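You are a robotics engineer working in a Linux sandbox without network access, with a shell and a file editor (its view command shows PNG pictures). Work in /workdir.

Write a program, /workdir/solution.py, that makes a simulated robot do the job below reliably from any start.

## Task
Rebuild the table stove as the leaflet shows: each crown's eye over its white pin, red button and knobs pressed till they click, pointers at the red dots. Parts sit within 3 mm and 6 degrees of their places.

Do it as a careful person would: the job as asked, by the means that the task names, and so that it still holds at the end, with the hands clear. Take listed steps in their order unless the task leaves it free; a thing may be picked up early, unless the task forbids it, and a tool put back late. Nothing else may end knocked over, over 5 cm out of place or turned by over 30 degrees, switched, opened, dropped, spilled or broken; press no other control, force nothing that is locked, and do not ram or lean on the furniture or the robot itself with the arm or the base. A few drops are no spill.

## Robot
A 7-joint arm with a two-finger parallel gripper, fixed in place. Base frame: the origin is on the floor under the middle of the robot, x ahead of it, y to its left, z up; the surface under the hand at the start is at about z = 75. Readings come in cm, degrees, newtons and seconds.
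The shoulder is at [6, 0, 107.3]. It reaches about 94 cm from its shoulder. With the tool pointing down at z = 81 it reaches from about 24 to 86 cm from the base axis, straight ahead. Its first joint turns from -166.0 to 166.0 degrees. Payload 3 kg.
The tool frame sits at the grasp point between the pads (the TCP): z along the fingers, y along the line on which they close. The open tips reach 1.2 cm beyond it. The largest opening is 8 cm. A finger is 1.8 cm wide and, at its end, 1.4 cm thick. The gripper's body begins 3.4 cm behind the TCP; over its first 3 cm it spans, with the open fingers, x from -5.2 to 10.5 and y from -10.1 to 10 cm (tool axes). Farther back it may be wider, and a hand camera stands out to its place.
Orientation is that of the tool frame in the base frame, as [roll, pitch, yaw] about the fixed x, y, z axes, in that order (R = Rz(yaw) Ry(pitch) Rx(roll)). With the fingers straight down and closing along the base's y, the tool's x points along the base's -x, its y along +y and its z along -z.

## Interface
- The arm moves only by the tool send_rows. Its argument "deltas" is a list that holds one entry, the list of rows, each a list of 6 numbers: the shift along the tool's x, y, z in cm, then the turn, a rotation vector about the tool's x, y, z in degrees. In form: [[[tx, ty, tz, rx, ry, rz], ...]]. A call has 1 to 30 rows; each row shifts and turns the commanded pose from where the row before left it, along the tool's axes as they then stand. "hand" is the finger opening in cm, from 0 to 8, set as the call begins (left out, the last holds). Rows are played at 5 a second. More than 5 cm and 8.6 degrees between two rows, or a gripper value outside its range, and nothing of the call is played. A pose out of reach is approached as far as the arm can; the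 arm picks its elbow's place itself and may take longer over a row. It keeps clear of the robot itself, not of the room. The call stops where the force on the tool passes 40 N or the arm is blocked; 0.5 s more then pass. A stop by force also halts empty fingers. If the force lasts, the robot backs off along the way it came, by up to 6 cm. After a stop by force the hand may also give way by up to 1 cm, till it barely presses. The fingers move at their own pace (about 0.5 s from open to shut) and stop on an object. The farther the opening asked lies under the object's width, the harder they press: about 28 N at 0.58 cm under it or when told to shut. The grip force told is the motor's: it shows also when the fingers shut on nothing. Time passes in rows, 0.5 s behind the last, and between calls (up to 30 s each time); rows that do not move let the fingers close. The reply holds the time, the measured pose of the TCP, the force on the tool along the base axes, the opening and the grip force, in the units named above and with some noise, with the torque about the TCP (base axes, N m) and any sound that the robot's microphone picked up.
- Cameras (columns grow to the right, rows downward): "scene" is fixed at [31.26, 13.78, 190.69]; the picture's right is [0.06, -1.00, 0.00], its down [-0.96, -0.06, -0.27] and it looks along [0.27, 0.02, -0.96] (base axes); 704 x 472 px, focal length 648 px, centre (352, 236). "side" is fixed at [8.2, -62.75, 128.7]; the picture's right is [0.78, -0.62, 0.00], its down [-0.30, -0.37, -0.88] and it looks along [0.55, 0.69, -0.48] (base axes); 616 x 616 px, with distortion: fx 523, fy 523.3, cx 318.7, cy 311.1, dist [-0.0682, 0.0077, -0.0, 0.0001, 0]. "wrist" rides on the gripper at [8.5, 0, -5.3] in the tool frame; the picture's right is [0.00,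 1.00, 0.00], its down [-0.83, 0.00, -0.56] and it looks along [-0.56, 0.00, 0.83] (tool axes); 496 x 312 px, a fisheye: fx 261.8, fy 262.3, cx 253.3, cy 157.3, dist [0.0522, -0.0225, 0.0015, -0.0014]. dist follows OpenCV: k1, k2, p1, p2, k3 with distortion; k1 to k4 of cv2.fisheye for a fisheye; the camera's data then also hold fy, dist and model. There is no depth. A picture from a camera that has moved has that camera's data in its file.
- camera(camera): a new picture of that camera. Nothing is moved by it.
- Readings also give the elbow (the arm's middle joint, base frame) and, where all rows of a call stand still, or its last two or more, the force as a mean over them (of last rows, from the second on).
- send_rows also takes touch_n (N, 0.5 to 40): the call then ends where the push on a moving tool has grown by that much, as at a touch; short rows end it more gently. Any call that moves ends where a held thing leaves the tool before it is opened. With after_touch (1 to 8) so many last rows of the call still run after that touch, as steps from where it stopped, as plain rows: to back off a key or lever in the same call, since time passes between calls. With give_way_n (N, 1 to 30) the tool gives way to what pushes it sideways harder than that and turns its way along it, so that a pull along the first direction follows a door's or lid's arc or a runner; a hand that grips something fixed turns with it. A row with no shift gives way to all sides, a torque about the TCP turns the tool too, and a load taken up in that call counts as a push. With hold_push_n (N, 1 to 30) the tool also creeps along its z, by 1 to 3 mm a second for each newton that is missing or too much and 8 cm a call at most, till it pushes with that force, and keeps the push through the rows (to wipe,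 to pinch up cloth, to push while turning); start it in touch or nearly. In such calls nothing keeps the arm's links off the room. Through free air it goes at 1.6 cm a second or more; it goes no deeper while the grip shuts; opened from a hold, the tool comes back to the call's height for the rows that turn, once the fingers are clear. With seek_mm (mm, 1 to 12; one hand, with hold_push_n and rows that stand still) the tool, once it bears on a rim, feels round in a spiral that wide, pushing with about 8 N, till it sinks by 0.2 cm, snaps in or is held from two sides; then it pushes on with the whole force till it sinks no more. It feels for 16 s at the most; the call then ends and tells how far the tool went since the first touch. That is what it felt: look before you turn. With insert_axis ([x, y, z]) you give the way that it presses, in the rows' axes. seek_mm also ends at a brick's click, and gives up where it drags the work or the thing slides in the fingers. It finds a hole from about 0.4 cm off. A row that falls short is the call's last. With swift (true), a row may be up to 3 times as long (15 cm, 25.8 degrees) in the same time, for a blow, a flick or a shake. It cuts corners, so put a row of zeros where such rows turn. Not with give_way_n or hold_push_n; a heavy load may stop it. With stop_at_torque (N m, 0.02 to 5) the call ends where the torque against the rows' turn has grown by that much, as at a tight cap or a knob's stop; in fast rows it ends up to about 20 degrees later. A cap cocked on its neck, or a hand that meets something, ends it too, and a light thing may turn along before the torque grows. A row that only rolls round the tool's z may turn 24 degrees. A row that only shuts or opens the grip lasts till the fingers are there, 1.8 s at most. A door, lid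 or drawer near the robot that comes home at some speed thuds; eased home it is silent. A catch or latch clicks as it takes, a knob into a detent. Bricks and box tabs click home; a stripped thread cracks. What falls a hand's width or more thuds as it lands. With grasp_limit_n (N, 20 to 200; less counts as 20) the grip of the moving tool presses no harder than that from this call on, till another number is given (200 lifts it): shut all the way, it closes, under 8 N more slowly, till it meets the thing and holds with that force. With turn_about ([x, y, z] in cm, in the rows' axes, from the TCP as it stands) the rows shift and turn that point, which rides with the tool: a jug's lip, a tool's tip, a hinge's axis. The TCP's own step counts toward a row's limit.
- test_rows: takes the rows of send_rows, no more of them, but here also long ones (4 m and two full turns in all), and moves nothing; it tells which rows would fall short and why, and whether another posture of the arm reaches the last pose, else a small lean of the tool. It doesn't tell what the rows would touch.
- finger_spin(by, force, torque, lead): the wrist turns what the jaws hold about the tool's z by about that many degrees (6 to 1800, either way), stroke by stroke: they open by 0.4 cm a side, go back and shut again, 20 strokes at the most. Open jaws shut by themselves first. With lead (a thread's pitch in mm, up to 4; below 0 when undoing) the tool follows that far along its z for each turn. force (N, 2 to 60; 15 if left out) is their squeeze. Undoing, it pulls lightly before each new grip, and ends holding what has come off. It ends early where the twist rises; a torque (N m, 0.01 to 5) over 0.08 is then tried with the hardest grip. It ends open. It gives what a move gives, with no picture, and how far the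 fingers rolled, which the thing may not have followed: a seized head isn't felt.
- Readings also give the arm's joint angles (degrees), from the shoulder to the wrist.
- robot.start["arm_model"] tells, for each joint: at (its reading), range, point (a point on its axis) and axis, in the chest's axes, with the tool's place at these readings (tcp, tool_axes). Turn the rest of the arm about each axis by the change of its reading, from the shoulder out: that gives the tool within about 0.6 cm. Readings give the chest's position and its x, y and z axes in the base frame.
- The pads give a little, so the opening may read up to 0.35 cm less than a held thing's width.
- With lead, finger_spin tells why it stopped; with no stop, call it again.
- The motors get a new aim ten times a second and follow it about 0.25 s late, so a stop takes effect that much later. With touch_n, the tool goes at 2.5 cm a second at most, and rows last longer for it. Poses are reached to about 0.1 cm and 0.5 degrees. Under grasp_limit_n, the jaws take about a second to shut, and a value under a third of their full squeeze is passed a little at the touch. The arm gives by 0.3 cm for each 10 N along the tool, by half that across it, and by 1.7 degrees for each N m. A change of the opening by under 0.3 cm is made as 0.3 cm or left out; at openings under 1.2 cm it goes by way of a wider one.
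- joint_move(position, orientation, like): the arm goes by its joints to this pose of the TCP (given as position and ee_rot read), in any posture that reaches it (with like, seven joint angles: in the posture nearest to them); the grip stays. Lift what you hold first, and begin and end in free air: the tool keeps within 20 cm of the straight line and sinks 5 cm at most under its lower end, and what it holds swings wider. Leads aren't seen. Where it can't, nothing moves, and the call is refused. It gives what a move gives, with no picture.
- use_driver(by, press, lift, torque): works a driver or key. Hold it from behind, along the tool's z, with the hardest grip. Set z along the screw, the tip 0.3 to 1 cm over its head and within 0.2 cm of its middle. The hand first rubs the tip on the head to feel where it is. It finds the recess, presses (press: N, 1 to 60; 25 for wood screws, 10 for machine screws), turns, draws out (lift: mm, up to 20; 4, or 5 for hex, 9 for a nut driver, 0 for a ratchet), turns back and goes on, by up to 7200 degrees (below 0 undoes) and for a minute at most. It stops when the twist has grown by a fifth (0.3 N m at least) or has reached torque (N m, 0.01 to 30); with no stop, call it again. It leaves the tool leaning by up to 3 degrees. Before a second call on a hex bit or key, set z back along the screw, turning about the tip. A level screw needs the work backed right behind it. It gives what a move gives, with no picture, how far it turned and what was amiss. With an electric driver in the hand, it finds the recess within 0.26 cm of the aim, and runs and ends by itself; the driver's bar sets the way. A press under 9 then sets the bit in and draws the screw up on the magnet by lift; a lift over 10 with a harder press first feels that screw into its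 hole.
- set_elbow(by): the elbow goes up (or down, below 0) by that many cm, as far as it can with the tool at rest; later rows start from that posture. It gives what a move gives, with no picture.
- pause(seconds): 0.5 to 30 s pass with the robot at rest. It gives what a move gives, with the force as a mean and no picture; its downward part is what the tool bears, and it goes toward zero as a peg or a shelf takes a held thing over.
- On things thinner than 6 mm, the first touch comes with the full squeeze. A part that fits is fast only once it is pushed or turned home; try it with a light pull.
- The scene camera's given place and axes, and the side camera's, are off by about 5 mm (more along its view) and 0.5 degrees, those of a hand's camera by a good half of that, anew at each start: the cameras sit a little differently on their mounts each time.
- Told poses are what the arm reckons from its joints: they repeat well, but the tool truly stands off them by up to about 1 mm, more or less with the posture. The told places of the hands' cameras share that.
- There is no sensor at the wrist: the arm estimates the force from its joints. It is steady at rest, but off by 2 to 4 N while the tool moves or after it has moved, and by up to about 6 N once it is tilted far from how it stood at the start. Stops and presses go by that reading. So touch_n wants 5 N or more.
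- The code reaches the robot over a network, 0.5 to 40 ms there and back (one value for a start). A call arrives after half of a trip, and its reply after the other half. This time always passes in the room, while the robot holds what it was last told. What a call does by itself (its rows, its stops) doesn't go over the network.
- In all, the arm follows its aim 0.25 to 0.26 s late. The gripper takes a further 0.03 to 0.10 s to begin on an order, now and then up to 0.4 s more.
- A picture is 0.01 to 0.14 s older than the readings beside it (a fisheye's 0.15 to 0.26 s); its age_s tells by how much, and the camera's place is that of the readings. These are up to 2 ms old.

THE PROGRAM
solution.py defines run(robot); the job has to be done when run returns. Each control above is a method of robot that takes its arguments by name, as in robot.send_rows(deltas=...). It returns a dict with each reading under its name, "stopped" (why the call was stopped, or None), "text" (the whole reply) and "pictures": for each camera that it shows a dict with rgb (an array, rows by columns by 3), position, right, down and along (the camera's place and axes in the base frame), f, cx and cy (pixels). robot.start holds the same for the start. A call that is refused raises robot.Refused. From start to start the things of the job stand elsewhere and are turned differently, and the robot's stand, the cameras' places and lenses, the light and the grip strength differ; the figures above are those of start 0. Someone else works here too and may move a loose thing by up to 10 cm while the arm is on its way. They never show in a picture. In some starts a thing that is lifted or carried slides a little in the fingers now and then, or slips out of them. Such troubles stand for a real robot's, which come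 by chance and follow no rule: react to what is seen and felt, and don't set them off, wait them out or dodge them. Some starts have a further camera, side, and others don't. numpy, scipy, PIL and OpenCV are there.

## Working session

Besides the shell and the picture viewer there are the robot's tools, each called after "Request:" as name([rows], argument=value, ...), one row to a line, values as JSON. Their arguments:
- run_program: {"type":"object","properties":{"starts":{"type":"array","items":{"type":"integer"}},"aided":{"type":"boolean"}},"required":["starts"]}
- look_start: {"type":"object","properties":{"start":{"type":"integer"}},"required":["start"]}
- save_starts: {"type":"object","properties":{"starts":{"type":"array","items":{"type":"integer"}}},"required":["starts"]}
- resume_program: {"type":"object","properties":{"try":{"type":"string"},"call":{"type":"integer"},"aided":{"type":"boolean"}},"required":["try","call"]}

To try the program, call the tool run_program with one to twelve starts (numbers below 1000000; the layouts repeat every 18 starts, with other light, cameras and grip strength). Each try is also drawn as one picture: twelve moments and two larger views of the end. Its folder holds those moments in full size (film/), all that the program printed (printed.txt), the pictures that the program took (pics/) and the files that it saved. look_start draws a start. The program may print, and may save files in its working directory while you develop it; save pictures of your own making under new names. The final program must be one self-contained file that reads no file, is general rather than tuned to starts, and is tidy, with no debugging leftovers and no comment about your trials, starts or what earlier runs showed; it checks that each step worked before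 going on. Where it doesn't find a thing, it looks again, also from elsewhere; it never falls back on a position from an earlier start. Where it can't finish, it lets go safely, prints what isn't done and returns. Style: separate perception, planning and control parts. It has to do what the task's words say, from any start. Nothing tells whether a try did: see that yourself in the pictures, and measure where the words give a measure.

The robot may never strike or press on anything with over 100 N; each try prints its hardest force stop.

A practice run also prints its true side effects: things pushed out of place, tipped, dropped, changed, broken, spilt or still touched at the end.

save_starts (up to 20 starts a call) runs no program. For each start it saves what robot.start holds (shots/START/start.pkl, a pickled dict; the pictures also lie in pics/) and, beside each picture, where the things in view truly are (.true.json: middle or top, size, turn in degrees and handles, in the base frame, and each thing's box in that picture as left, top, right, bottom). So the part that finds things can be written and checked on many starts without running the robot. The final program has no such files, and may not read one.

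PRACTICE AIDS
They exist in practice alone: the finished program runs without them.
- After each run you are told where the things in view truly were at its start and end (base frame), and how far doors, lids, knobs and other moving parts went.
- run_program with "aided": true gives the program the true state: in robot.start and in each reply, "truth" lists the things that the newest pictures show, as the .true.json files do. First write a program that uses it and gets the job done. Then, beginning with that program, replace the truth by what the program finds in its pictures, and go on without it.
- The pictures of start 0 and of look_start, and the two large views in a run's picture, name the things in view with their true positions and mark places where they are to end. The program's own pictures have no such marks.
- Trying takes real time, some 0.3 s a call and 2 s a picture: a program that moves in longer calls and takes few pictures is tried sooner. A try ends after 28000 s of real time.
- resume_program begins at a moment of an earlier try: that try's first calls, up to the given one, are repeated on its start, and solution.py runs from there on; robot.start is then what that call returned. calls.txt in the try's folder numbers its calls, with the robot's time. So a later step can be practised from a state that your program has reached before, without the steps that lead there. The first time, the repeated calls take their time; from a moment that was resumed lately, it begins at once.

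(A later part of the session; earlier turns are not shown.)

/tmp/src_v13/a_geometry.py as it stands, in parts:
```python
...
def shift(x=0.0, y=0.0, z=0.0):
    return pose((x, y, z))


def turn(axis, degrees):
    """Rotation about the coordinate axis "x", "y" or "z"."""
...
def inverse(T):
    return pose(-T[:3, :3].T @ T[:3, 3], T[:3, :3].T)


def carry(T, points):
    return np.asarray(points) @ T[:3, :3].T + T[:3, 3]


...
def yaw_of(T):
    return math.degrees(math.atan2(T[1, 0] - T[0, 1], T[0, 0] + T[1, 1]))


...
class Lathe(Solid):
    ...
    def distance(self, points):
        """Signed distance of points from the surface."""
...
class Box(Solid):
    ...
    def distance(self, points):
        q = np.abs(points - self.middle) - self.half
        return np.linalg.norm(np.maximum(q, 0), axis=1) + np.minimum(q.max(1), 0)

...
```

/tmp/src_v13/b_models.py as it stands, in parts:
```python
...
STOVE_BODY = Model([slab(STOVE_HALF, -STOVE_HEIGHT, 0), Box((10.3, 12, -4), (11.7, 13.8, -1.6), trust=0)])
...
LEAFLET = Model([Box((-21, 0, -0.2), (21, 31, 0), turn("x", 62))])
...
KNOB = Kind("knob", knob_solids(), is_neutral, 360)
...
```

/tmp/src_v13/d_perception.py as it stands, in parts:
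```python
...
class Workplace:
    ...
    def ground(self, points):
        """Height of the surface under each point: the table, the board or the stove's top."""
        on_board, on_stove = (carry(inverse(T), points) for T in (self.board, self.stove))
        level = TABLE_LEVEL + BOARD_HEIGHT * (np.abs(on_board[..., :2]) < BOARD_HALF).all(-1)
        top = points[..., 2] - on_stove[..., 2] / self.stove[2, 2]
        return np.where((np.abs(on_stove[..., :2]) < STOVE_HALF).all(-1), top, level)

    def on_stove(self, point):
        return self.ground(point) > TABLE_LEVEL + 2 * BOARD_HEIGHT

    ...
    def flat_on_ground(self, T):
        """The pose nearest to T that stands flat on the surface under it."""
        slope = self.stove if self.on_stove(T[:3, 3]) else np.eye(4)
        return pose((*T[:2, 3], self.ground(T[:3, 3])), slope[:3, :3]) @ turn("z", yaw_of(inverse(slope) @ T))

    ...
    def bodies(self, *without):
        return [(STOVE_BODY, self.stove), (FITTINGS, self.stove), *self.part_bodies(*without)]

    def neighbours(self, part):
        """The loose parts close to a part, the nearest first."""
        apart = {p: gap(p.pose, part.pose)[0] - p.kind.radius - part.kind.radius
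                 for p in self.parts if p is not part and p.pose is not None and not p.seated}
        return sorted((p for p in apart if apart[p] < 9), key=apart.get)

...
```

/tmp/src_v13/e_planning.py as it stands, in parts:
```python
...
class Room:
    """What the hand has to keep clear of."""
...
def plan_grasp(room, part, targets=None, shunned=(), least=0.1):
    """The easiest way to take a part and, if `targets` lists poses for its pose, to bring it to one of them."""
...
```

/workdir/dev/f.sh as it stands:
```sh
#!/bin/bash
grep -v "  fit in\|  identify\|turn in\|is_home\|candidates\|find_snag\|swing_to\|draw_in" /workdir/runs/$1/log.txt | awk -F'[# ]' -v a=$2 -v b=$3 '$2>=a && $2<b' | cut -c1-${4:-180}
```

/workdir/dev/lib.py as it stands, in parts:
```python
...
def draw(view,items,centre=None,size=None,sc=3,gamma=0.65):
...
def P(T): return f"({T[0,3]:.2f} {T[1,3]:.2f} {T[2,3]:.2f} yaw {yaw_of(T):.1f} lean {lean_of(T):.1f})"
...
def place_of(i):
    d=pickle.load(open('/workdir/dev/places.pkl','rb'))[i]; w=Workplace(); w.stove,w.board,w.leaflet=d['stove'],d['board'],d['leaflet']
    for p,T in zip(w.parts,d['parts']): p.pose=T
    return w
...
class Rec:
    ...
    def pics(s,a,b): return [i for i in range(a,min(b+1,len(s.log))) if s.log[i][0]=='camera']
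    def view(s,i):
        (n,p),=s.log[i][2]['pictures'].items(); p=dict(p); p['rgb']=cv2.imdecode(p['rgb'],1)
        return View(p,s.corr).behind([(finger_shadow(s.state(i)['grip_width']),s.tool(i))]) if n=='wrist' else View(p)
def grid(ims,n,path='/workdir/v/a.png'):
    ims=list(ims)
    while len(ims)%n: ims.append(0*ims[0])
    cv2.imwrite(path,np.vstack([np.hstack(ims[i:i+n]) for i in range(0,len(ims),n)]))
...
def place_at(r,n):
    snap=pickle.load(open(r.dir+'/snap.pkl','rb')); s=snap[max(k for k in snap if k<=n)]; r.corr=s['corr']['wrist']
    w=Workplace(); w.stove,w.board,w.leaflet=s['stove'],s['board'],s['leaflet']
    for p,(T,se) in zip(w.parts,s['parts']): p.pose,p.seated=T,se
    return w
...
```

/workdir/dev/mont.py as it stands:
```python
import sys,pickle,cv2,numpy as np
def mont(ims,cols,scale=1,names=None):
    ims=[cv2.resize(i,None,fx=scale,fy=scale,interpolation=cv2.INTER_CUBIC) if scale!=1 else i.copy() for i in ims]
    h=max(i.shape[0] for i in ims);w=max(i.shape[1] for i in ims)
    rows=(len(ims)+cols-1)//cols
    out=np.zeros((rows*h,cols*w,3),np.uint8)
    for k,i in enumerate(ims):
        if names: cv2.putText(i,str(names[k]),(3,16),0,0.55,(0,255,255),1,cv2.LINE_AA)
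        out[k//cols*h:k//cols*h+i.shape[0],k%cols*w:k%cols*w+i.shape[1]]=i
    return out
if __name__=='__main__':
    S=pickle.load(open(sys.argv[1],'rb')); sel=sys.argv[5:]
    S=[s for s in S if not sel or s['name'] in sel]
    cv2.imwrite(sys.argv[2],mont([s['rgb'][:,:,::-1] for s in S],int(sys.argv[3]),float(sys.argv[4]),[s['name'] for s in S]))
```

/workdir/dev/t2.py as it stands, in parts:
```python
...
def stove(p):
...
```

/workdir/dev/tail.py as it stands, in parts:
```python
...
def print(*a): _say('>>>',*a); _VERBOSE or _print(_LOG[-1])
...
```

```bash
cd /workdir; export OMP_NUM_THREADS=1 OPENBLAS_NUM_THREADS=1; dev/f.sh 069_start201 310 400 190; cat > dev/t117.py <<'E'
exec(open('dev/lib.py').read())
r=Rec('069_start201'); w=place_at(r,365); p=w.parts[8]
print(P(p.pose), carry(inverse(w.stove),p.middle), carry(inverse(w.board),p.middle))
ids=r.pics(335,353)
grid([draw(r.view(i),[(KNOB.model,p.pose)],sc=1.5) for i in ids[-2:]],1)
E
python dev/t117.py
```

```text
#313 t477 sits_well right pan support True 1v [-0.02 0.09 -0.12 | 2.1 0.2 -0.1] sight 0.64
#313 t477 advance ==== right pan support True
#322 t488 examine left knob at [20.9 59.9 76.6] -> True (20.83 59.88 76.14 yaw -0.4 lean 0.1)
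#322 t488 plan_grasp left knob cost 2.4 [-0.37 0.00 2.69 | -28.2 0.0 177.8] head 180 lean 18 reach 53.2 bend 33 roll -72
#328 t498   refit score 0.02 marks 0.02 change [0.08 -0.14 0.01 | -0.0 -0.0 -0.0]
#328 t498 >>> The left knob: it is no longer where it was.
#341 t513 examine left knob at [20.8 59.9 76.5] -> False (20.83 59.88 76.14 yaw -0.4 lean 0.1)
#344 t527 take_stock left knob (24.96 64.77 76.20 yaw 9.5 lean 0.1); right knob (58.75 33.80 76.20 yaw -75.8 lean 0.2); red button (52.62 20.68 75.00 yaw -0.0 lean 0.1)
#353 t546 examine left knob at [25.  64.8 76.6] -> True (24.90 64.75 76.16 yaw 6.7 lean 0.0)
#353 t546 plan_grasp left knob NONE
#353 t546 plan_grasp left knob NONE
#353 t546 plan_grasp left knob NONE
#353 t546 >>> The left knob: no grasp is in reach.
#363 t558 examine left knob at [24.9 64.7 76.6] -> True (24.89 64.74 76.20 yaw 6.8 lean 0.0)
#363 t558 plan_grasp left knob NONE
#363 t558 plan_grasp left knob NONE
#363 t558 plan_grasp left knob NONE
#363 t558 >>> The left knob: no grasp is in reach.
#373 t570 examine left knob at [24.9 64.7 76.6] -> True (24.87 64.74 76.15 yaw 6.5 lean 0.1)
#373 t570 plan_grasp left knob NONE
#373 t570 plan_grasp left knob NONE
#373 t570 plan_grasp left knob NONE
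#373 t570 >>> The left knob: no grasp is in reach.
#383 t582 examine left knob at [24.9 64.7 76.5] -> True (24.90 64.75 76.18 yaw 6.7 lean 0.1)
#383 t582 plan_grasp left knob NONE
#383 t582 plan_grasp left knob NONE
#383 t582 plan_grasp left knob NONE
#383 t582 >>> The left knob: no grasp is in reach.
#393 t594 examine left knob at [24.9 64.8 76.6] -> True (24.90 64.74 76.17 yaw 6.7 lean 0.1)
#393 t594 plan_grasp left knob NONE
#393 t594 plan_grasp left knob NONE
#393 t594 plan_grasp left knob NONE
#393 t594 >>> The left knob: no grasp is in reach.
#394 t596 >>> Stopped: too many attempts have failed.
#395 t598 >>> Not done: the left knob is not on its seat; the right knob is not on its seat; the red button is not on its seat.
#395 t598 cpu 82
(24.89 64.74 76.20 yaw 6.8 lean 0.0) [-22.22542819  -3.25827537  -5.46904241] [-22.48281337  -7.33784458   0.42785078]
```

View /workdir/v/a.png

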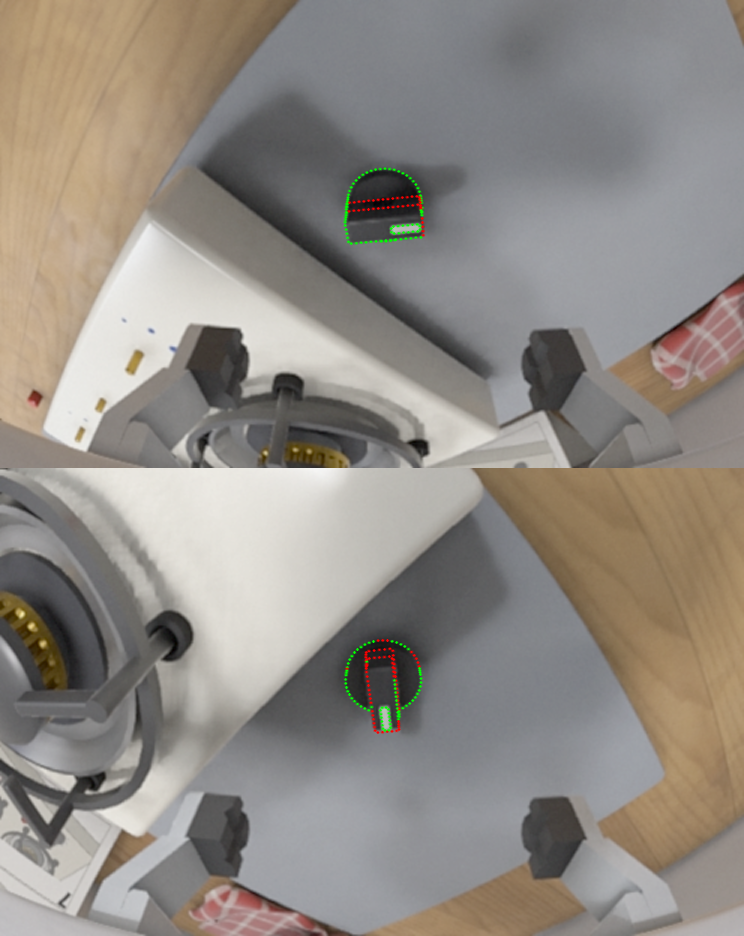

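```bash
cd /workdir; export OMP_NUM_THREADS=1 OPENBLAS_NUM_THREADS=1; cat > dev/t118.py <<'E'
exec(open('dev/lib.py').read())
# graspability of parts that stand close to the stove
rng=np.random.default_rng(int(sys.argv[1])); sh=np.array([6,0,107.3]); N=int(sys.argv[2])
def sample_case(rng,ks):
    while True:
        L=int(rng.integers(18)); w=place_of(L); k=int(rng.choice(ks)); p=w.parts[k]
        for q in w.parts[:k]: q.seated=True; q.pose=w.stove@q.seat
        a=rng.uniform(0,2*np.pi); src=p.pose if p.pose is not None else w.stove
        mode=rng.random()<0.5
        if mode: xy=src[:2,3]+rng.uniform(3,10)*np.array([np.cos(a),np.sin(a)])
        else: xy=carry(w.stove,(rng.uniform(-28,28),rng.uniform(-22,22),0))[:2]
        T=shift(*xy,76.2)
        if w.on_stove(T[:3,3]): continue
        T=w.flat_on_ground(T@turn('z',rng.uniform(0,360)))
        pts=carry(T,p.kind.cloud)
        g=min(m.distance(carry(inverse(B),pts),9).min() for m,B in w.bodies(p)+[(LEAFLET,w.leaflet)])
        gs=STOVE_BODY.distance(carry(inverse(w.stove),pts),9).min()
        if g<0.3 or (gs>5 and not mode) or np.ptp(w.ground(pts))>0.3: continue
        p.pose=T; return L,w,p,g,gs,mode
if __name__=='__main__':
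  for _ in range(N):
    L,w,p,g,gs,mode=sample_case(rng,[2,3,4,5,8,9,10])
    t=time.time(); room=Room(w,sh,p)
    res='ok' if plan_grasp(room,p) else 'nb' if any(plan_grasp(Room(w,sh,p,o),p) for o in w.neighbours(p)) else 'tight' if plan_grasp(room,p,least=-0.3) else 'NONE'
    print(p.kind.name,'|','moved' if mode else 'wall','|',res,'|',L,f'gap {g:.1f} stove {gs:.1f}',np.round(carry(inverse(w.stove),p.middle)[:2],1),f'yaw {yaw_of(inverse(w.stove)@p.pose):.0f} dist {np.linalg.norm((p.middle-sh)[:2]):.0f} t {time.time()-t:.1f}',flush=True)
E
time (timeout 280 python dev/t118.py 0 200 > /tmp/o0 2>&1 &  timeout 280 python dev/t118.py 1 200 > /tmp/o1 2>&1; wait); cat /tmp/o0 /tmp/o1 | cut -d'|' -f1-3 | sort | uniq -c;  cat /tmp/o0 /tmp/o1 | grep NONE | sort
```

```text
      3 knob | moved | NONE 
    111 knob | moved | ok 
      1 knob | moved | tight 
      9 knob | wall | NONE 
     25 knob | wall | ok 
      9 large crown | moved | NONE 
      1 large crown | moved | nb 
      6 large crown | moved | ok 
      2 large crown | wall | NONE 
      1 large crown | wall | nb 
      6 large crown | wall | ok 
      2 large lid | moved | NONE 
      3 large lid | moved | nb 
     18 large lid | moved | ok 
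      2 large lid | wall | NONE 
     16 large lid | wall | ok 
     50 red button | moved | ok 
      4 red button | moved | tight 
      4 red button | wall | NONE 
     15 red button | wall | ok 
      1 small crown | moved | NONE 
     32 small crown | moved | ok 
      2 small crown | moved | tight 
      2 small crown | wall | NONE 
     14 small crown | wall | ok 
     45 small lid | moved | ok 
      4 small lid | wall | NONE 
     12 small lid | wall | ok 
knob | moved | NONE | 12 gap 0.8 stove 0.8 [20.6 -5.4] yaw -140 dist 51 t 0.4
knob | moved | NONE | 14 gap 1.4 stove 1.4 [ 0.8 15.2] yaw 50 dist 54 t 0.7
knob | moved | NONE | 3 gap 0.4 stove 0.4 [20.2 -0.6] yaw 153 dist 63 t 0.7
knob | wall | NONE | 11 gap 1.4 stove 1.4 [-0.  15.2] yaw 124 dist 63 t 0.7
knob | wall | NONE | 12 gap 0.4 stove 0.4 [20.2 -4.9] yaw -54 dist 51 t 0.5
knob | wall | NONE | 12 gap 1.2 stove 1.2 [-12.5  15. ] yaw 176 dist 78 t 0.6
knob | wall | NONE | 14 gap 0.4 stove 0.4 [-0.2 14.2] yaw -137 dist 55 t 0.7
knob | wall | NONE | 2 gap 2.0 stove 2.0 [ 14.1 -15.8] yaw -56 dist 45 t 0.3
knob | wall | NONE | 2 gap 2.2 stove 2.6 [10.7 18.2] yaw 26 dist 79 t 0.3
knob | wall | NONE | 6 gap 1.0 stove 1.0 [ -6.3 -14.7] yaw -136 dist 67 t 0.5
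knob | wall | NONE | 8 gap 3.0 stove 3.0 [ -5.7 -16.8] yaw 24 dist 49 t 0.4
knob | wall | NONE | 9 gap 1.4 stove 1.4 [-21.2   9.6] yaw -28 dist 78 t 0.4
large crown | moved | NONE | 0 gap 2.1 stove 2.1 [-18.  -17.3] yaw 27 dist 81 t 1.5
large crown | moved | NONE | 10 gap 0.8 stove 0.8 [-20.4  14.7] yaw 138 dist 84 t 1.5
large crown | moved | NONE | 10 gap 1.7 stove 1.7 [-16.5  16.5] yaw -56 dist 84 t 1.1
large crown | moved | NONE | 11 gap 3.8 stove 4.3 [-23.7 -16.2] yaw -13 dist 84 t 1.0
large crown | moved | NONE | 14 gap 2.6 stove 9.0 [-38.8 -13.8] yaw 39 dist 89 t 0.4
large crown | moved | NONE | 17 gap 1.6 stove 9.0 [-25.4  23.8] yaw -139 dist 92 t 0.4
large crown | moved | NONE | 2 gap 0.7 stove 9.0 [-24.2  24.5] yaw 15 dist 94 t 0.4
large crown | moved | NONE | 5 gap 2.5 stove 9.0 [-26.7  24. ] yaw -75 dist 93 t 0.4
large crown | moved | NONE | 8 gap 0.6 stove 6.8 [-26.1  17.3] yaw 176 dist 89 t 0.6
large crown | wall | NONE | 10 gap 1.5 stove 1.5 [  1.  -16.3] yaw -81 dist 47 t 1.9
large crown | wall | NONE | 9 gap 1.4 stove 1.4 [ 14.3 -16.2] yaw 163 dist 40 t 2.2
large lid | moved | NONE | 10 gap 2.0 stove 2.0 [-22.   14.6] yaw -99 dist 85 t 1.5
large lid | moved | NONE | 2 gap 1.3 stove 1.3 [-20.   15.5] yaw 3 dist 84 t 1.7
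large lid | wall | NONE | 16 gap 2.1 stove 2.1 [-22.9  -4.8] yaw 41 dist 31 t 3.0
large lid | wall | NONE | 3 gap 2.4 stove 2.6 [-0.8 17.4] yaw -29 dist 81 t 2.5
red button | wall | NONE | 12 gap 3.7 stove 4.5 [-13.4  17.4] yaw 126 dist 81 t 5.0
red button | wall | NONE | 15 gap 3.7 stove 3.7 [-22.6  10.8] yaw -13 dist 80 t 5.3
red button | wall | NONE | 5 gap 1.1 stove 1.1 [ -6.4 -14. ] yaw -149 dist 50 t 9.0
red button | wall | NONE | 9 gap 3.0 stove 3.0 [-15.2  15.9] yaw 94 dist 80 t 5.6
small crown | moved | NONE | 3 gap 2.6 stove 9.0 [25.5 24.3] yaw -31 dist 88 t 0.3
small crown | wall | NONE | 5 gap 2.7 stove 2.7 [-10.1 -16.8] yaw 59 dist 50 t 1.6
small crown | wall | NONE | 7 gap 1.0 stove 1.0 [  5.1 -15.1] yaw 142 dist 34 t 2.0
small lid | wall | NONE | 10 gap 0.7 stove 0.7 [ 14.  -14.8] yaw -22 dist 46 t 4.8
small lid | wall | NONE | 12 gap 3.0 stove 3.0 [-19.  17.] yaw 152 dist 83 t 2.5
small lid | wall | NONE | 3 gap 1.9 stove 1.9 [-13.  16.] yaw 91 dist 82 t 2.4
small lid | wall | NONE | 8 gap 2.3 stove 4.1 [-12.4  18.2] yaw -85 dist 84 t 1.4
real	1m31.059s
user	2m34.822s
sys	0m0.165s
```

```bash
cd /workdir && wc -l src/*.py && cat src/e_planning.py
```

```text
    19 src/0_head.py
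   285 src/a_geometry.py
   148 src/b_models.py
   259 src/c_camera.py
   497 src/d_perception.py
   483 src/e_planning.py
   157 src/f_control.py
   669 src/g_task.py
  2517 total
# ============================================================================
# Planning: postures, clearances, viewpoints, grasps and paths
# ============================================================================

DOWN = pose(rotation=np.diag([-1.0, 1.0, -1.0]))
UPPER_ARM, FOREARM, FOREARM_KINK = 32.66, 39.28, 12.1
WRIST_BACK, WRIST_ASIDE, WRIST_RADIUS = 20.7, 8.8, 6.5
ROLL_LIMITS = (-209, 119)
TRAVEL_MARGIN, SAG = 1.5, 15
ROW_SHIFT, ROW_TURN = 4.0, 8.0
CARRY_SHIFT, DESCENT_SHIFT = 2.5, 1.2  # shorter rows with a part in the hand, and on the way down
HANGING_CLOTH = np.array([(0, 0, 20.0)])  # the hem of a pinched cloth, in the tool's frame


def penalty(value, limit, easy):
    """Nothing on the easy side, rising to 1 at the limit, and endless beyond it."""
    share = (value - easy) / (limit - easy)
    return math.inf if share > 1 else max(share, 0.0) ** 2


def lean_and_heading(tool):
    """Split the tool's orientation into a lean from the vertical and the heading of its camera."""
    axis = np.cross(-UP, tool[:3, 2])
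    lean = unit(axis) * math.radians(angle_between(-UP, tool[:3, 2]))
    return lean, yaw_of(twist(np.r_[0, 0, 0, -lean]) @ tool @ DOWN)


class Posture:
    """The arm with its elbow up and the tool at a given pose."""

    def __init__(self, shoulder, tool):
        axis = tool[:3, 2]
        flange = tool[:3, 3] - WRIST_BACK * axis
        outward = unit((flange - shoulder) * [1, 1, 0])
        aside = outward
        for _ in range(4):
            self.wrist = flange - WRIST_ASIDE * aside
            line = self.wrist - shoulder
            self.reach = np.linalg.norm(line)
            cosine = (self.reach ** 2 + FOREARM ** 2 - UPPER_ARM ** 2) / (2 * self.reach * FOREARM)
            pitch = math.asin(line[2] / self.reach) - math.acos(min(cosine, 1.0)) - math.radians(FOREARM_KINK)
            forearm = unit(line * [1, 1, 0]) * math.cos(pitch) + UP * math.sin(pitch)
            aside = unit(forearm - axis * (forearm @ axis))
        self.bend = angle_between(forearm, axis)
        self.swivel = angle_between(aside, outward - axis * (outward @ axis))
        roll = math.degrees(math.atan2(aside @ tool[:3, 1], -aside @ tool[:3, 0]))
        self.roll = wrap(roll - np.mean(ROLL_LIMITS)) + np.mean(ROLL_LIMITS)
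        self.bearing = math.degrees(math.atan2(outward[1], outward[0]))
        self.cost = (penalty(self.reach, 70.7, 68.0) + penalty(self.reach, 28, 36)
                     + penalty(self.bend, 14, 30) + penalty(self.swivel, 60, 25)
                     + penalty(self.roll, ROLL_LIMITS[0] + 10, ROLL_LIMITS[0] + 35)
                     + penalty(self.roll, ROLL_LIMITS[1] - 10, ROLL_LIMITS[1] - 35))


class Room:
    """What the hand has to keep clear of."""

    FENCE = Model([Box((-90, -25, -5), (-61, 60, 90)), Box((61, -25, -5), (90, 60, 90)),
                   Box((-90, 36, -5), (90, 60, 90))])

    def __init__(self, workplace, shoulder, *without):
        self.shoulder, self.board, self.stove = shoulder, workplace.board, workplace.stove
        self.bulky = [(TABLE, np.eye(4)), (STOVE_BODY, self.stove), (BOARD, self.board),
                      (self.FENCE, self.board), (LEAFLET, workplace.leaflet)]
        things = [carry(T, cloud_of(model, 0.7 if model is STOVE_BODY else 0.35))
                  for model, T in workplace.bodies(*without)]
        self.things = np.vstack(things)
        self.top = self.things[:, 2].max()
        self.clouds = [*things, carry(workplace.leaflet, cloud_of(LEAFLET, 1.0))]
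        self.extents = [(cloud.min(0), cloud.max(0)) for cloud in self.clouds]

    @staticmethod
    def cells(points):
        return tuple(np.clip(np.round(points[:, :2]).astype(int) + 120, 0, 240).T)

    def relief(self):
        """For each square centimetre, the height of the tallest thing near it."""
        heights = np.full((241, 241), TABLE_LEVEL + 3.5, np.float32)
        np.maximum.at(heights, self.cells(self.things), self.things[:, 2])
        return cv2.dilate(heights, np.ones((7, 7)))

    def rise_needed(self, points):
        """How far the points have to go up to pass over what is under them."""
        return (self.relief[self.cells(points)] + TRAVEL_MARGIN - points[:, 2]).max()

    def clearances(self, model, T):
        """Distances, up to 1.5 cm, between a model at pose T and each thing near it."""
        points = carry(T, cloud_of(model, 3.0))
        found = [body.distance(carry(inverse(B), points), 1.5).min() for body, B in self.bulky]
        low, high, back = points.min(0) - 1.5, points.max(0) + 1.5, inverse(T)
        for cloud, (least, most) in zip(self.clouds, self.extents):
            if (least < high).all() and (most > low).all():
                near = cloud[((cloud > low) & (cloud < high)).all(1)]
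                found.append(model.distance(carry(back, near), 1.5).min(initial=1.5))
        return found

    def arm_clearances(self, tool):
        wrist = Posture(self.shoulder, tool).wrist[None]
        return [*self.clearances(PALM, tool),
                *(body.distance(carry(inverse(B), wrist), 9)[0] - WRIST_RADIUS for body, B in self.bulky)]

    def is_free(self, tool, opening, margin):
        return min(self.arm_clearances(tool) + self.clearances(fingers(round(opening, 1)), tool)) > margin

    def cost(self, tool, opening, least=0.1):
        """Grows as the hand gets near things; the fingers may come as near as `least`."""
        cost = sum(penalty(c, 0.25, 1.2) for c in self.arm_clearances(tool))
        if cost < math.inf:
            cost += sum(penalty(c, least, 0.7) for c in self.clearances(fingers(round(opening, 1)), tool)) / 2
        return cost


def backed_off(tool, distance):
    """The tool drawn back as steeply as it can without moving across its fingers."""
    across = tool[:3, 1]
    return pose(unit(UP - across * across[2]) * distance) @ tool


def viewpoints(room, mount, point, distance, tilts, heading):
    """Tool poses from which the wrist camera looks at a point from different sides, one for each tilt."""
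    stove_back = inverse(room.stove)
    around = carry(stove_back, point + 2.0 * np.array([q[:3, 0] for q in QUARTERS]))
    aim = inverse(pose(carry(mount, (0, -1.0, distance))))
    chosen = []
    for wanted in tilts:
        options = []
        for azimuth, tilt in itertools.product(range(0, 360, 15), {wanted, wanted + 12, wanted + 24, wanted - 12}):
            tool = pose(point) @ turn("z", azimuth) @ turn("y", -tilt) @ DOWN @ aim
            apart = min([abs(wrap(azimuth - other)) for other, _ in chosen], default=180)
            cost = (Posture(room.shoulder, tool).cost + abs(tilt - wanted) / 20
                    + 3 * penalty(apart, 0, 90) + abs(wrap(azimuth - heading)) / 400)
            if cost < math.inf:
                cost += 4 * STOVE_BODY.hides(around, carry(stove_back @ tool, mount[:3, 3])).mean()
                options.append((cost, azimuth, tool))
        for _, azimuth, tool in sorted(options, key=lambda option: option[0]):
            if room.is_free(tool, 8.0, 1.4):
                chosen.append((azimuth, tool))
                heading = azimuth
                break
    return [tool for _, tool in chosen]


class Grasp(NamedTuple):
    """The tool's pose in a part's frame, as the fingers close and once the part hangs in them."""
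    take: np.ndarray
    hold: np.ndarray
    width: float
    opening: float
    cost: float


class Plan(NamedTuple):
    """A grasp, and the one of a part's twin poses that it is meant for."""
    grasp: Grasp
    source: np.ndarray


def pinch(frame, tip, tilt, width, gap_each_side, cost=0.0):
    """Pads that close along the frame's y on its z axis, the middle of their tips at height `tip`."""
    tool = frame @ shift(z=tip) @ turn("y", tilt) @ DOWN @ shift(z=-1.2)
    return Grasp(tool, tool, width, width + 2 * gap_each_side, cost + (tilt / 30) ** 2)


def ring_grasps():
    """Pinches on the sloping wall; once lifted, the wall lies flat against the pads."""
    for flip, (lean, tip, cost) in itertools.product((0, 180), ((15, 0.8, 0.0), (7, 0.72, 0.3), (0, 0.7, 0.6))):
        take = shift(0, -5.55, tip) @ turn("x", lean) @ turn("z", flip) @ DOWN @ shift(z=-1.2)
        hold = shift(0, -5.89, 1.86) @ turn("x", 29) @ turn("z", flip) @ DOWN
        yield Grasp(take, hold, 0.15, 2.2, cost)


def support_grasps():
    """Pinches on the corner of a post and its arm, best with the camera over the support."""
    for flip, tilt in itertools.product((0, 180), range(-36, 37, 6)):
        corner = QUARTERS[0] @ shift(6.55 + 0.015 * tilt * (1 if flip else -1)) @ turn("z", flip)
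        yield pinch(corner, 2.75 + abs(tilt) / 80, tilt, 0.68, 0.7, 1.0 if flip else 0.0)


def crown_grasps(kind):
    """Pinches across the crown, clear of its eye and best with the eye in the camera's sight."""
    eye = Model(kind.model.solids[1:]).skin(0.3)
    for angle, tilt in itertools.product(range(0, 360, 5), range(-36, 37, 4)):
        grasp = pinch(turn("z", angle), 1.15, tilt, 2 * kind.radius, 0.4, 0.3 * (0 < angle < 180))
        clearance = fingers(grasp.width).distance(carry(inverse(grasp.take), eye), 1.0).min()
        if clearance > 0.15:
            yield grasp._replace(cost=grasp.cost + penalty(clearance, 0.15, 0.7))


def lid_grasps(kind):
    return (pinch(np.eye(4), 0.78, tilt, 2 * kind.radius, 0.5) for tilt in range(-28, 29, 4))


def knob_grasps():
    """Pinches on the bar: across it or, failing that, along it."""
    for angle, tilt in itertools.product(range(0, 360, 90), range(-30, 31, 6)):
        across = angle % 180 == 90
        yield pinch(turn("z", angle), 1.55, tilt, 1.2 if across else 3.4, 0.6, 0.0 if across else 2.0)


def button_grasps():
    """Pinches across the button; the slanted ones also take it when it lies on its side."""
    return (pinch(np.eye(4), 0.5 + abs(tilt) / 120, tilt, 1.8, 0.6) for tilt in range(-48, 49, 6))


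def rim_grasps(kind):
    """Pinches across a small part from any side, for one that has tumbled; the nearer its top the better."""
    core = kind.core.skin(0.35)
    heights = core[np.hypot(*core[:, :2].T) > kind.radius - 0.03, 2]
    waist = shift(z=(heights.min() + heights.max()) / 2)
    angles = range(0, 360, 10) if kind.marks else [0]
    for angle, tilt in itertools.product(angles, range(-180, 180, 6)):
        for aside, depth in ((0, 0.6), (0, 0.3), (0.45, 0.35), (-0.45, 0.35), (0.65, 0.2), (-0.65, 0.2)):
            tool = waist @ turn("z", angle) @ turn("y", tilt) @ DOWN @ shift(aside, 0, depth - 1.2)
            yield Grasp(tool, tool, 2 * kind.radius, 2 * kind.radius + 1.0, 4 + abs(tilt) / 6 + 2 * abs(aside) - depth)


def with_sidesteps(grasps):
    """The grasps, and the same with the pads moved sideways to get past something close by."""
    return [g._replace(take=g.take @ shift(x), hold=g.hold @ shift(x), cost=g.cost + 3 * abs(x))
            for g in grasps for x in (0, -0.35, 0.35)]


GRASPS = {RING: list(ring_grasps()), SUPPORT: list(support_grasps()),
          KNOB: with_sidesteps(knob_grasps()), BUTTON: with_sidesteps(button_grasps()),
          **{kind: list(crown_grasps(kind)) for kind in (LARGE_CROWN, SMALL_CROWN)},
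          **{kind: with_sidesteps(lid_grasps(kind)) for kind in (LARGE_LID, SMALL_LID)}}


def twins(kind, T):
    """The poses in which a part looks as it does at T."""
    return [T @ turn("z", angle) for angle in range(0, 360, kind.period or 10)]


def nearest_twin(kind, T, other):
    return min(twins(kind, T), key=lambda twin: gap(twin, other)[1])


def release_opening(grasp):
    return max(grasp.width + 0.9, 1.3)


def easiest(room, poses, grip, opening, bound=math.inf, least=0.1):
    """The cost of the easiest of a part's poses for a hand at `grip`, and that pose."""
    options = sorted(((Posture(room.shoulder, T @ grip).cost, T) for T in poses), key=lambda option: option[0])
    best = None
    for cost, T in options:
        if cost >= bound:
            break
        cost += room.cost(T @ grip, opening, least)
        if cost < bound:
            above = backed_off(T @ grip, 4.0)
            cost += room.cost(above, opening) + Posture(room.shoulder, above).cost
        if cost < bound:
            bound, best = cost, T
    return (math.inf, None) if best is None else (bound, best)


def plan_release(room, kind, targets, grasp, bound=math.inf):
    """The easiest of the target poses to let a part go in, and its cost."""
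    least = -0.45 if kind is RING else 0.05
    return easiest(room, targets, grasp.hold, release_opening(grasp), bound, least)


def can_hold(room, kind, poses, grasps):
    """Whether one of the grasps brings a part to one of the poses."""
    return any(plan_release(room, kind, poses, grasp)[1] is not None for grasp in grasps)


def plan_grasp(room, part, targets=None, shunned=(), least=0.1):
    """The easiest way to take a part and, if `targets` lists poses for its pose, to bring it to one of them."""
    kind, bound, best = part.kind, math.inf, None
    tumbled = targets is None and not kind.wide and lean_of(part.pose) > 25
    sources = np.array(twins(kind, part.pose))
    for grasp in sorted([*GRASPS[kind], *(rim_grasps(kind) if tumbled else ())], key=lambda g: g.cost):
        if grasp.cost >= bound:
            break
        tools = sources @ grasp.take
        handy = (tools[:, 2, 2] < -0.5) & (np.abs(tools[:, 2, 1]) < (0.2 if tumbled else 0.7))
        poses = [T for T, tool in zip(sources[handy], tools[handy])
                 if not any(distance < 2 and angle < 12 for distance, angle in (gap(tool, s) for s in shunned))]
        cost, source = easiest(room, poses, grasp.take, grasp.opening, bound - grasp.cost, least)
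        if source is not None and targets is not None:
            cost += plan_release(room, kind, targets(source), grasp, bound - grasp.cost - cost)[0]
        if cost < math.inf:
            bound, best = grasp.cost + cost, Plan(grasp, source)
    return best


def free_spots(workplace, room, part):
    """Level, empty places in easy reach where a part can be set down, the nearest first."""
    rim = (part.kind.radius + 2) * np.array([T[:3, 0] for T in QUARTERS])
    taken, spots = np.vstack([room.things[::7], workplace.reserved]), []
    for spot in workplace.spots(3.0):
        levels, on_board = workplace.ground(spot + rim), carry(inverse(workplace.board), spot)
        if (np.ptp(levels) < 0.1 and 40 < np.linalg.norm((spot - room.shoulder)[:2]) < 68
                and -30 < on_board[1] < 10 and abs(on_board[0]) < 45):
            space = distance_to(taken, spot) - part.kind.radius
            if space > 3:
                crowding = 4 * max(0.0, 10 - space)
                spots.append((crowding + np.linalg.norm(spot - part.middle), shift(*spot[:2], levels[0])))
    return [spot for _, spot in sorted(spots, key=lambda entry: entry[0])]


def plan_set_down(room, kind, grasp, spots):
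    """The pose over one of the spots in which a held part is let go, as low and upright as can be."""
    ways = itertools.product(range(0, 121, 10), (0.0, 0.5, 2.0))
    for lean, drop in sorted(ways, key=lambda way: way[0] + 15 * way[1]):
        leans = [twist(np.r_[0, 0, 0, grasp.hold[:3, 1] * math.radians(angle)]) for angle in (lean, -lean)]
        tipped = min(leans, key=lambda T: (T @ grasp.hold)[2, 2]) @ pose(-kind.middle)
        raised = shift(z=drop - carry(tipped, kind.cloud)[:, 2].min()) @ tipped
        for spot in spots:
            _, resting = plan_release(room, kind, [spot @ turn("z", yaw) @ raised for yaw in range(0, 360, 15)], grasp)
            if resting is not None:
                return resting
    return None


def place_at_edge(room, home):
    """A place about on the table's front edge, on the side of a cloth's home and in easy reach."""
    side = np.sign(carry(inverse(room.board), home)[0])
    places = (room.board @ shift(side * x, BOUNDS[0, 1], -BOARD_HEIGHT) for x in range(36, 48))
    return min(places, key=lambda T: abs(distance_to(T[None, :3, 3], room.shoulder) - 55))


def hooked_on(edge):
    """The pose of a support that rests on an edge with two posts hanging down in front of it."""
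    return edge @ shift(0, 3.8, -0.92) @ turn("x", 11)


def swing_to_trail(anchor, support, snag):
    """The turn about the vertical, in degrees, after which a support's cloth trails away from the edge."""
    x, y, _ = (snag - support) @ anchor[:3, :3]
    return math.degrees(math.atan2(x, y))


def grasps_under(cloth, support):
    """The tool's poses for those grasps of a support that a cloth is in the way of."""
    tools = (T @ grasp.take for T in twins(SUPPORT, support) for grasp in GRASPS[SUPPORT][::2])
    return [tool for tool in tools if distance_to(cloth, tool[:3, 3]) < 1.5]


def lane_between(workplace, start, end):
    """The points of the table that a cloth may sweep on its way."""
    line = np.linspace(start, end, 30)
    return np.array([spot for spot in workplace.spots(2.0) if distance_to(line, spot) < 19])


def reaching_out(room, point, heading=None):
    """The tool at a point, leaning in or out no more than it should; by default its camera is on the far side."""
    bearing = math.degrees(math.atan2(point[1] - room.shoulder[1], point[0] - room.shoulder[0]))
    swivel = turn("z", 180 if heading is None else heading - bearing)
    tools = {lean: pose(point) @ turn("z", bearing) @ turn("y", -lean) @ swivel @ DOWN for lean in range(-15, 61, 3)}
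    costs = {lean: Posture(room.shoulder, tool).cost + abs(lean) / 15 for lean, tool in tools.items()}
    return next((tools[lean] for lean in sorted(costs, key=costs.get)
                 if costs[lean] + room.cost(tools[lean], 0.0, -1) < math.inf), None)


def first_in_reach(room, points, level):
    """The tool at a level over the first of the points that it reaches."""
    tools = (reaching_out(room, (x, y, level)) for x, y, _ in points)
    return next((tool for tool in tools if tool is not None), None)


def pull_direction(room, support, snag):
    """The level direction of a pull on a snag that neither swings a hooked support nor slides it along the edge."""
    return unit((snag - support + 30 * room.board[:3, 1]) * [1, 1, 0])


def plan_pinch(room, support, snag, cloth):
    """The tool's pose that pinches a cloth well inside its hem, about 9 cm behind its snag."""
    way = pull_direction(room, support, snag)
    around = np.array([(np.linalg.norm(cloth - point, axis=1) < 2.5).mean() for point in cloth])
    costs = (np.linalg.norm(cloth - snag - 9 * way, axis=1) + 15 * (1 - around / around.max())
             + 5 * np.maximum(5.5 - (cloth - snag) @ way, 0))
    x, y, _ = cloth[np.argmin(costs)]
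    return reaching_out(room, (x, y, TABLE_LEVEL + 2.0), yaw_of(room.board) + 90)


def plan_pull(room, support, snag, pinch):
    """The waypoints in reach of a slightly rising pull that starts with enough slack to wind the cloth."""
    way, first = pull_direction(room, support, snag), max(distance_to(snag[None], pinch) - 4, 5)
    points = ((*(snag + way * (first + far))[:2], TABLE_LEVEL + 2.9 + 0.13 * far) for far in np.arange(0, 24, 2.6))
    return list(itertools.takewhile(lambda tool: tool is not None, (reaching_out(room, point) for point in points)))


def plan_cloth_pickup(room, heap):
    """The tool's pose that pinches a cloth as near to its middle as the arm reaches."""
    points = np.linspace(heap.mean(0), heap.mean(0) + 6 * unit((room.shoulder - heap.mean(0)) * [1, 1, 0]), 7)
    return first_in_reach(room, [point for point in points if distance_to(heap, point) < 2], TABLE_LEVEL + 3.2)


def plan_cloth_release(room, start, home):
    """The tool's pose that lays a cloth down nearest to its home; it lands beyond the leaning fingers."""
    aim = home + 3.5 * unit((room.shoulder - home) * [1, 1, 0])
    return first_in_reach(room, np.linspace(aim, start, 40), TABLE_LEVEL + 4.5)


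def rake_stroke(workplace, cloth, home):
    """The poses of a support that pushes a cloth home, two posts ahead and dipped to the ground."""
    way = (home - cloth.mean(0)) * [1, 1, 0]
    along = (cloth - home) @ unit(way)
    facing = turn("z", math.degrees(math.atan2(way[1], way[0]))) @ turn("y", 7)
    poses = []
    for front in np.arange(np.percentile(along, 2) - 3, 0, 0.7):
        T = pose(home + unit(way) * (front - 5.3)) @ facing
        points = carry(T, SUPPORT.cloud)
        ground = np.max([workplace.ground(points + unit(way) * ahead) for ahead in (-1, 0, 1)], axis=0)
        poses.append(shift(z=0.25 + (ground - points[:, 2]).max()) @ T)
        if np.maximum(along, front + 3.5).mean() > 0:
            break
    return poses


def plan_stroke(room, stroke, grasp):
    """The tool's poses along as much of a held support's stroke as is in reach."""
    for count in range(len(stroke), 4, -1):
        _, end = plan_release(room, SUPPORT, twins(SUPPORT, stroke[count - 1]), grasp)
        if end is not None:
            return [T @ inverse(stroke[count - 1]) @ end @ grasp.hold for T in stroke[:count]]
    return None


def straight(start, goal, step=ROW_SHIFT, step_turn=ROW_TURN):
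    """Poses along a straight line, one for each row."""
    distance, angle = gap(start, goal)
    count = max(1, math.ceil(distance / step - 0.05), math.ceil(angle / step_turn - 0.05))
    return [blend(start, goal, (k + 1) / count) for k in range(count)]


def sweep(shoulder, start, roll, goal, step=ROW_SHIFT):
    """Poses from start to goal that turn the hand the way round that its last joint allows."""
    (lean0, heading0), (lean1, heading1) = lean_and_heading(start), lean_and_heading(goal)
    first, last = Posture(shoulder, start), Posture(shoulder, goal)
    wanted = wrap(last.bearing - first.bearing) - (last.roll - roll)
    swing = wanted + wrap(heading1 - heading0 - wanted)
    angle = abs(swing) + math.degrees(np.linalg.norm(lean1 - lean0))
    count = max(1, math.ceil(gap(start, goal)[0] / step), math.ceil(angle / ROW_TURN))
    return [twist(np.r_[start[:3, 3] + s * (goal[:3, 3] - start[:3, 3]), lean0 + s * (lean1 - lean0)])
            @ turn("z", heading0 + s * swing) @ DOWN for s in np.arange(1, count + 1) / count]


def through(poses, step):
    """Poses along straight lines from each of the given ones to the next."""
    return [T for A, B in zip(poses, poses[1:]) for T in straight(A, B, step)]


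def load_of(kind, grasp):
    """The points of a held part in the tool's frame, as it hangs and as it may sag between the pads."""
    points = carry(inverse(grasp.hold), cloud_of(kind.model, 1.0))
    return np.vstack([carry(turn("y", angle), points) for angle in (-SAG, 0, SAG)])


def route(room, start, roll, goal, opening, load=None):
    """Legs that rise, cross over what is in the way and come down to the goal; None if there is no way.

    `load` holds the points of a held part in the tool's frame.  The empty hand crosses above
    everything; a part is carried slowly and no higher than it needs to be.
    """
    hand = [cloud_of(PALM, 3.0), cloud_of(fingers(round(opening, 1)), 3.0)]
    points = np.vstack(hand if load is None else [*hand, load])
    step = ROW_SHIFT if load is None else CARRY_SHIFT
    direct, hub = [start, *sweep(room.shoulder, start, roll, goal, 0.9 * step)], carry(room.board, (0, -10, 0))
    bulge = np.sqrt(np.abs(np.sin(np.linspace(0, np.pi, len(direct)))))
    for extra, detour in itertools.product((0, 8), (0, 0.25, 0.5, 0.9)):
        path = [shift(*(detour * share * (hub - T[:3, 3])[:2])) @ T for T, share in zip(direct, bulge)]
        levels = np.array([T[2, 3] + room.rise_needed(carry(T, points)) for T in path])
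        if load is None:
            levels = np.maximum(levels, [room.top + TRAVEL_MARGIN - (points @ T[2, :3]).min() for T in path])
        levels = np.minimum(np.maximum.accumulate(levels), np.maximum.accumulate(levels[::-1])[::-1])
        levels = maximum_filter1d(levels, 3) + extra
        path = [shift(z=max(0.0, level - T[2, 3])) @ T for T, level in zip(path, levels)]
        reaches = np.array([Posture(room.shoulder, T).reach for T in path])
        in_reach = (reaches > min(27, reaches[0] - 1, reaches[-1] - 1)) & (reaches < 71.2)
        if in_reach[1:-1].all() and all(room.is_free(T, opening, 0.8) for T in path[1:-1]):
            legs = [straight(start, path[0], step), through(path, step), straight(path[-1], goal, DESCENT_SHIFT)]
            return [leg for leg, begin in zip(legs, (start, path[0], path[-1])) if max(gap(begin, leg[-1])) > 0.3]
    return None


def drawn_in(bearing, roll=0.0):
    """A pose high and near to the robot, clear of everything on the table."""
    return turn("z", bearing) @ shift(44, 0, 112) @ turn("z", -roll) @ DOWN
```

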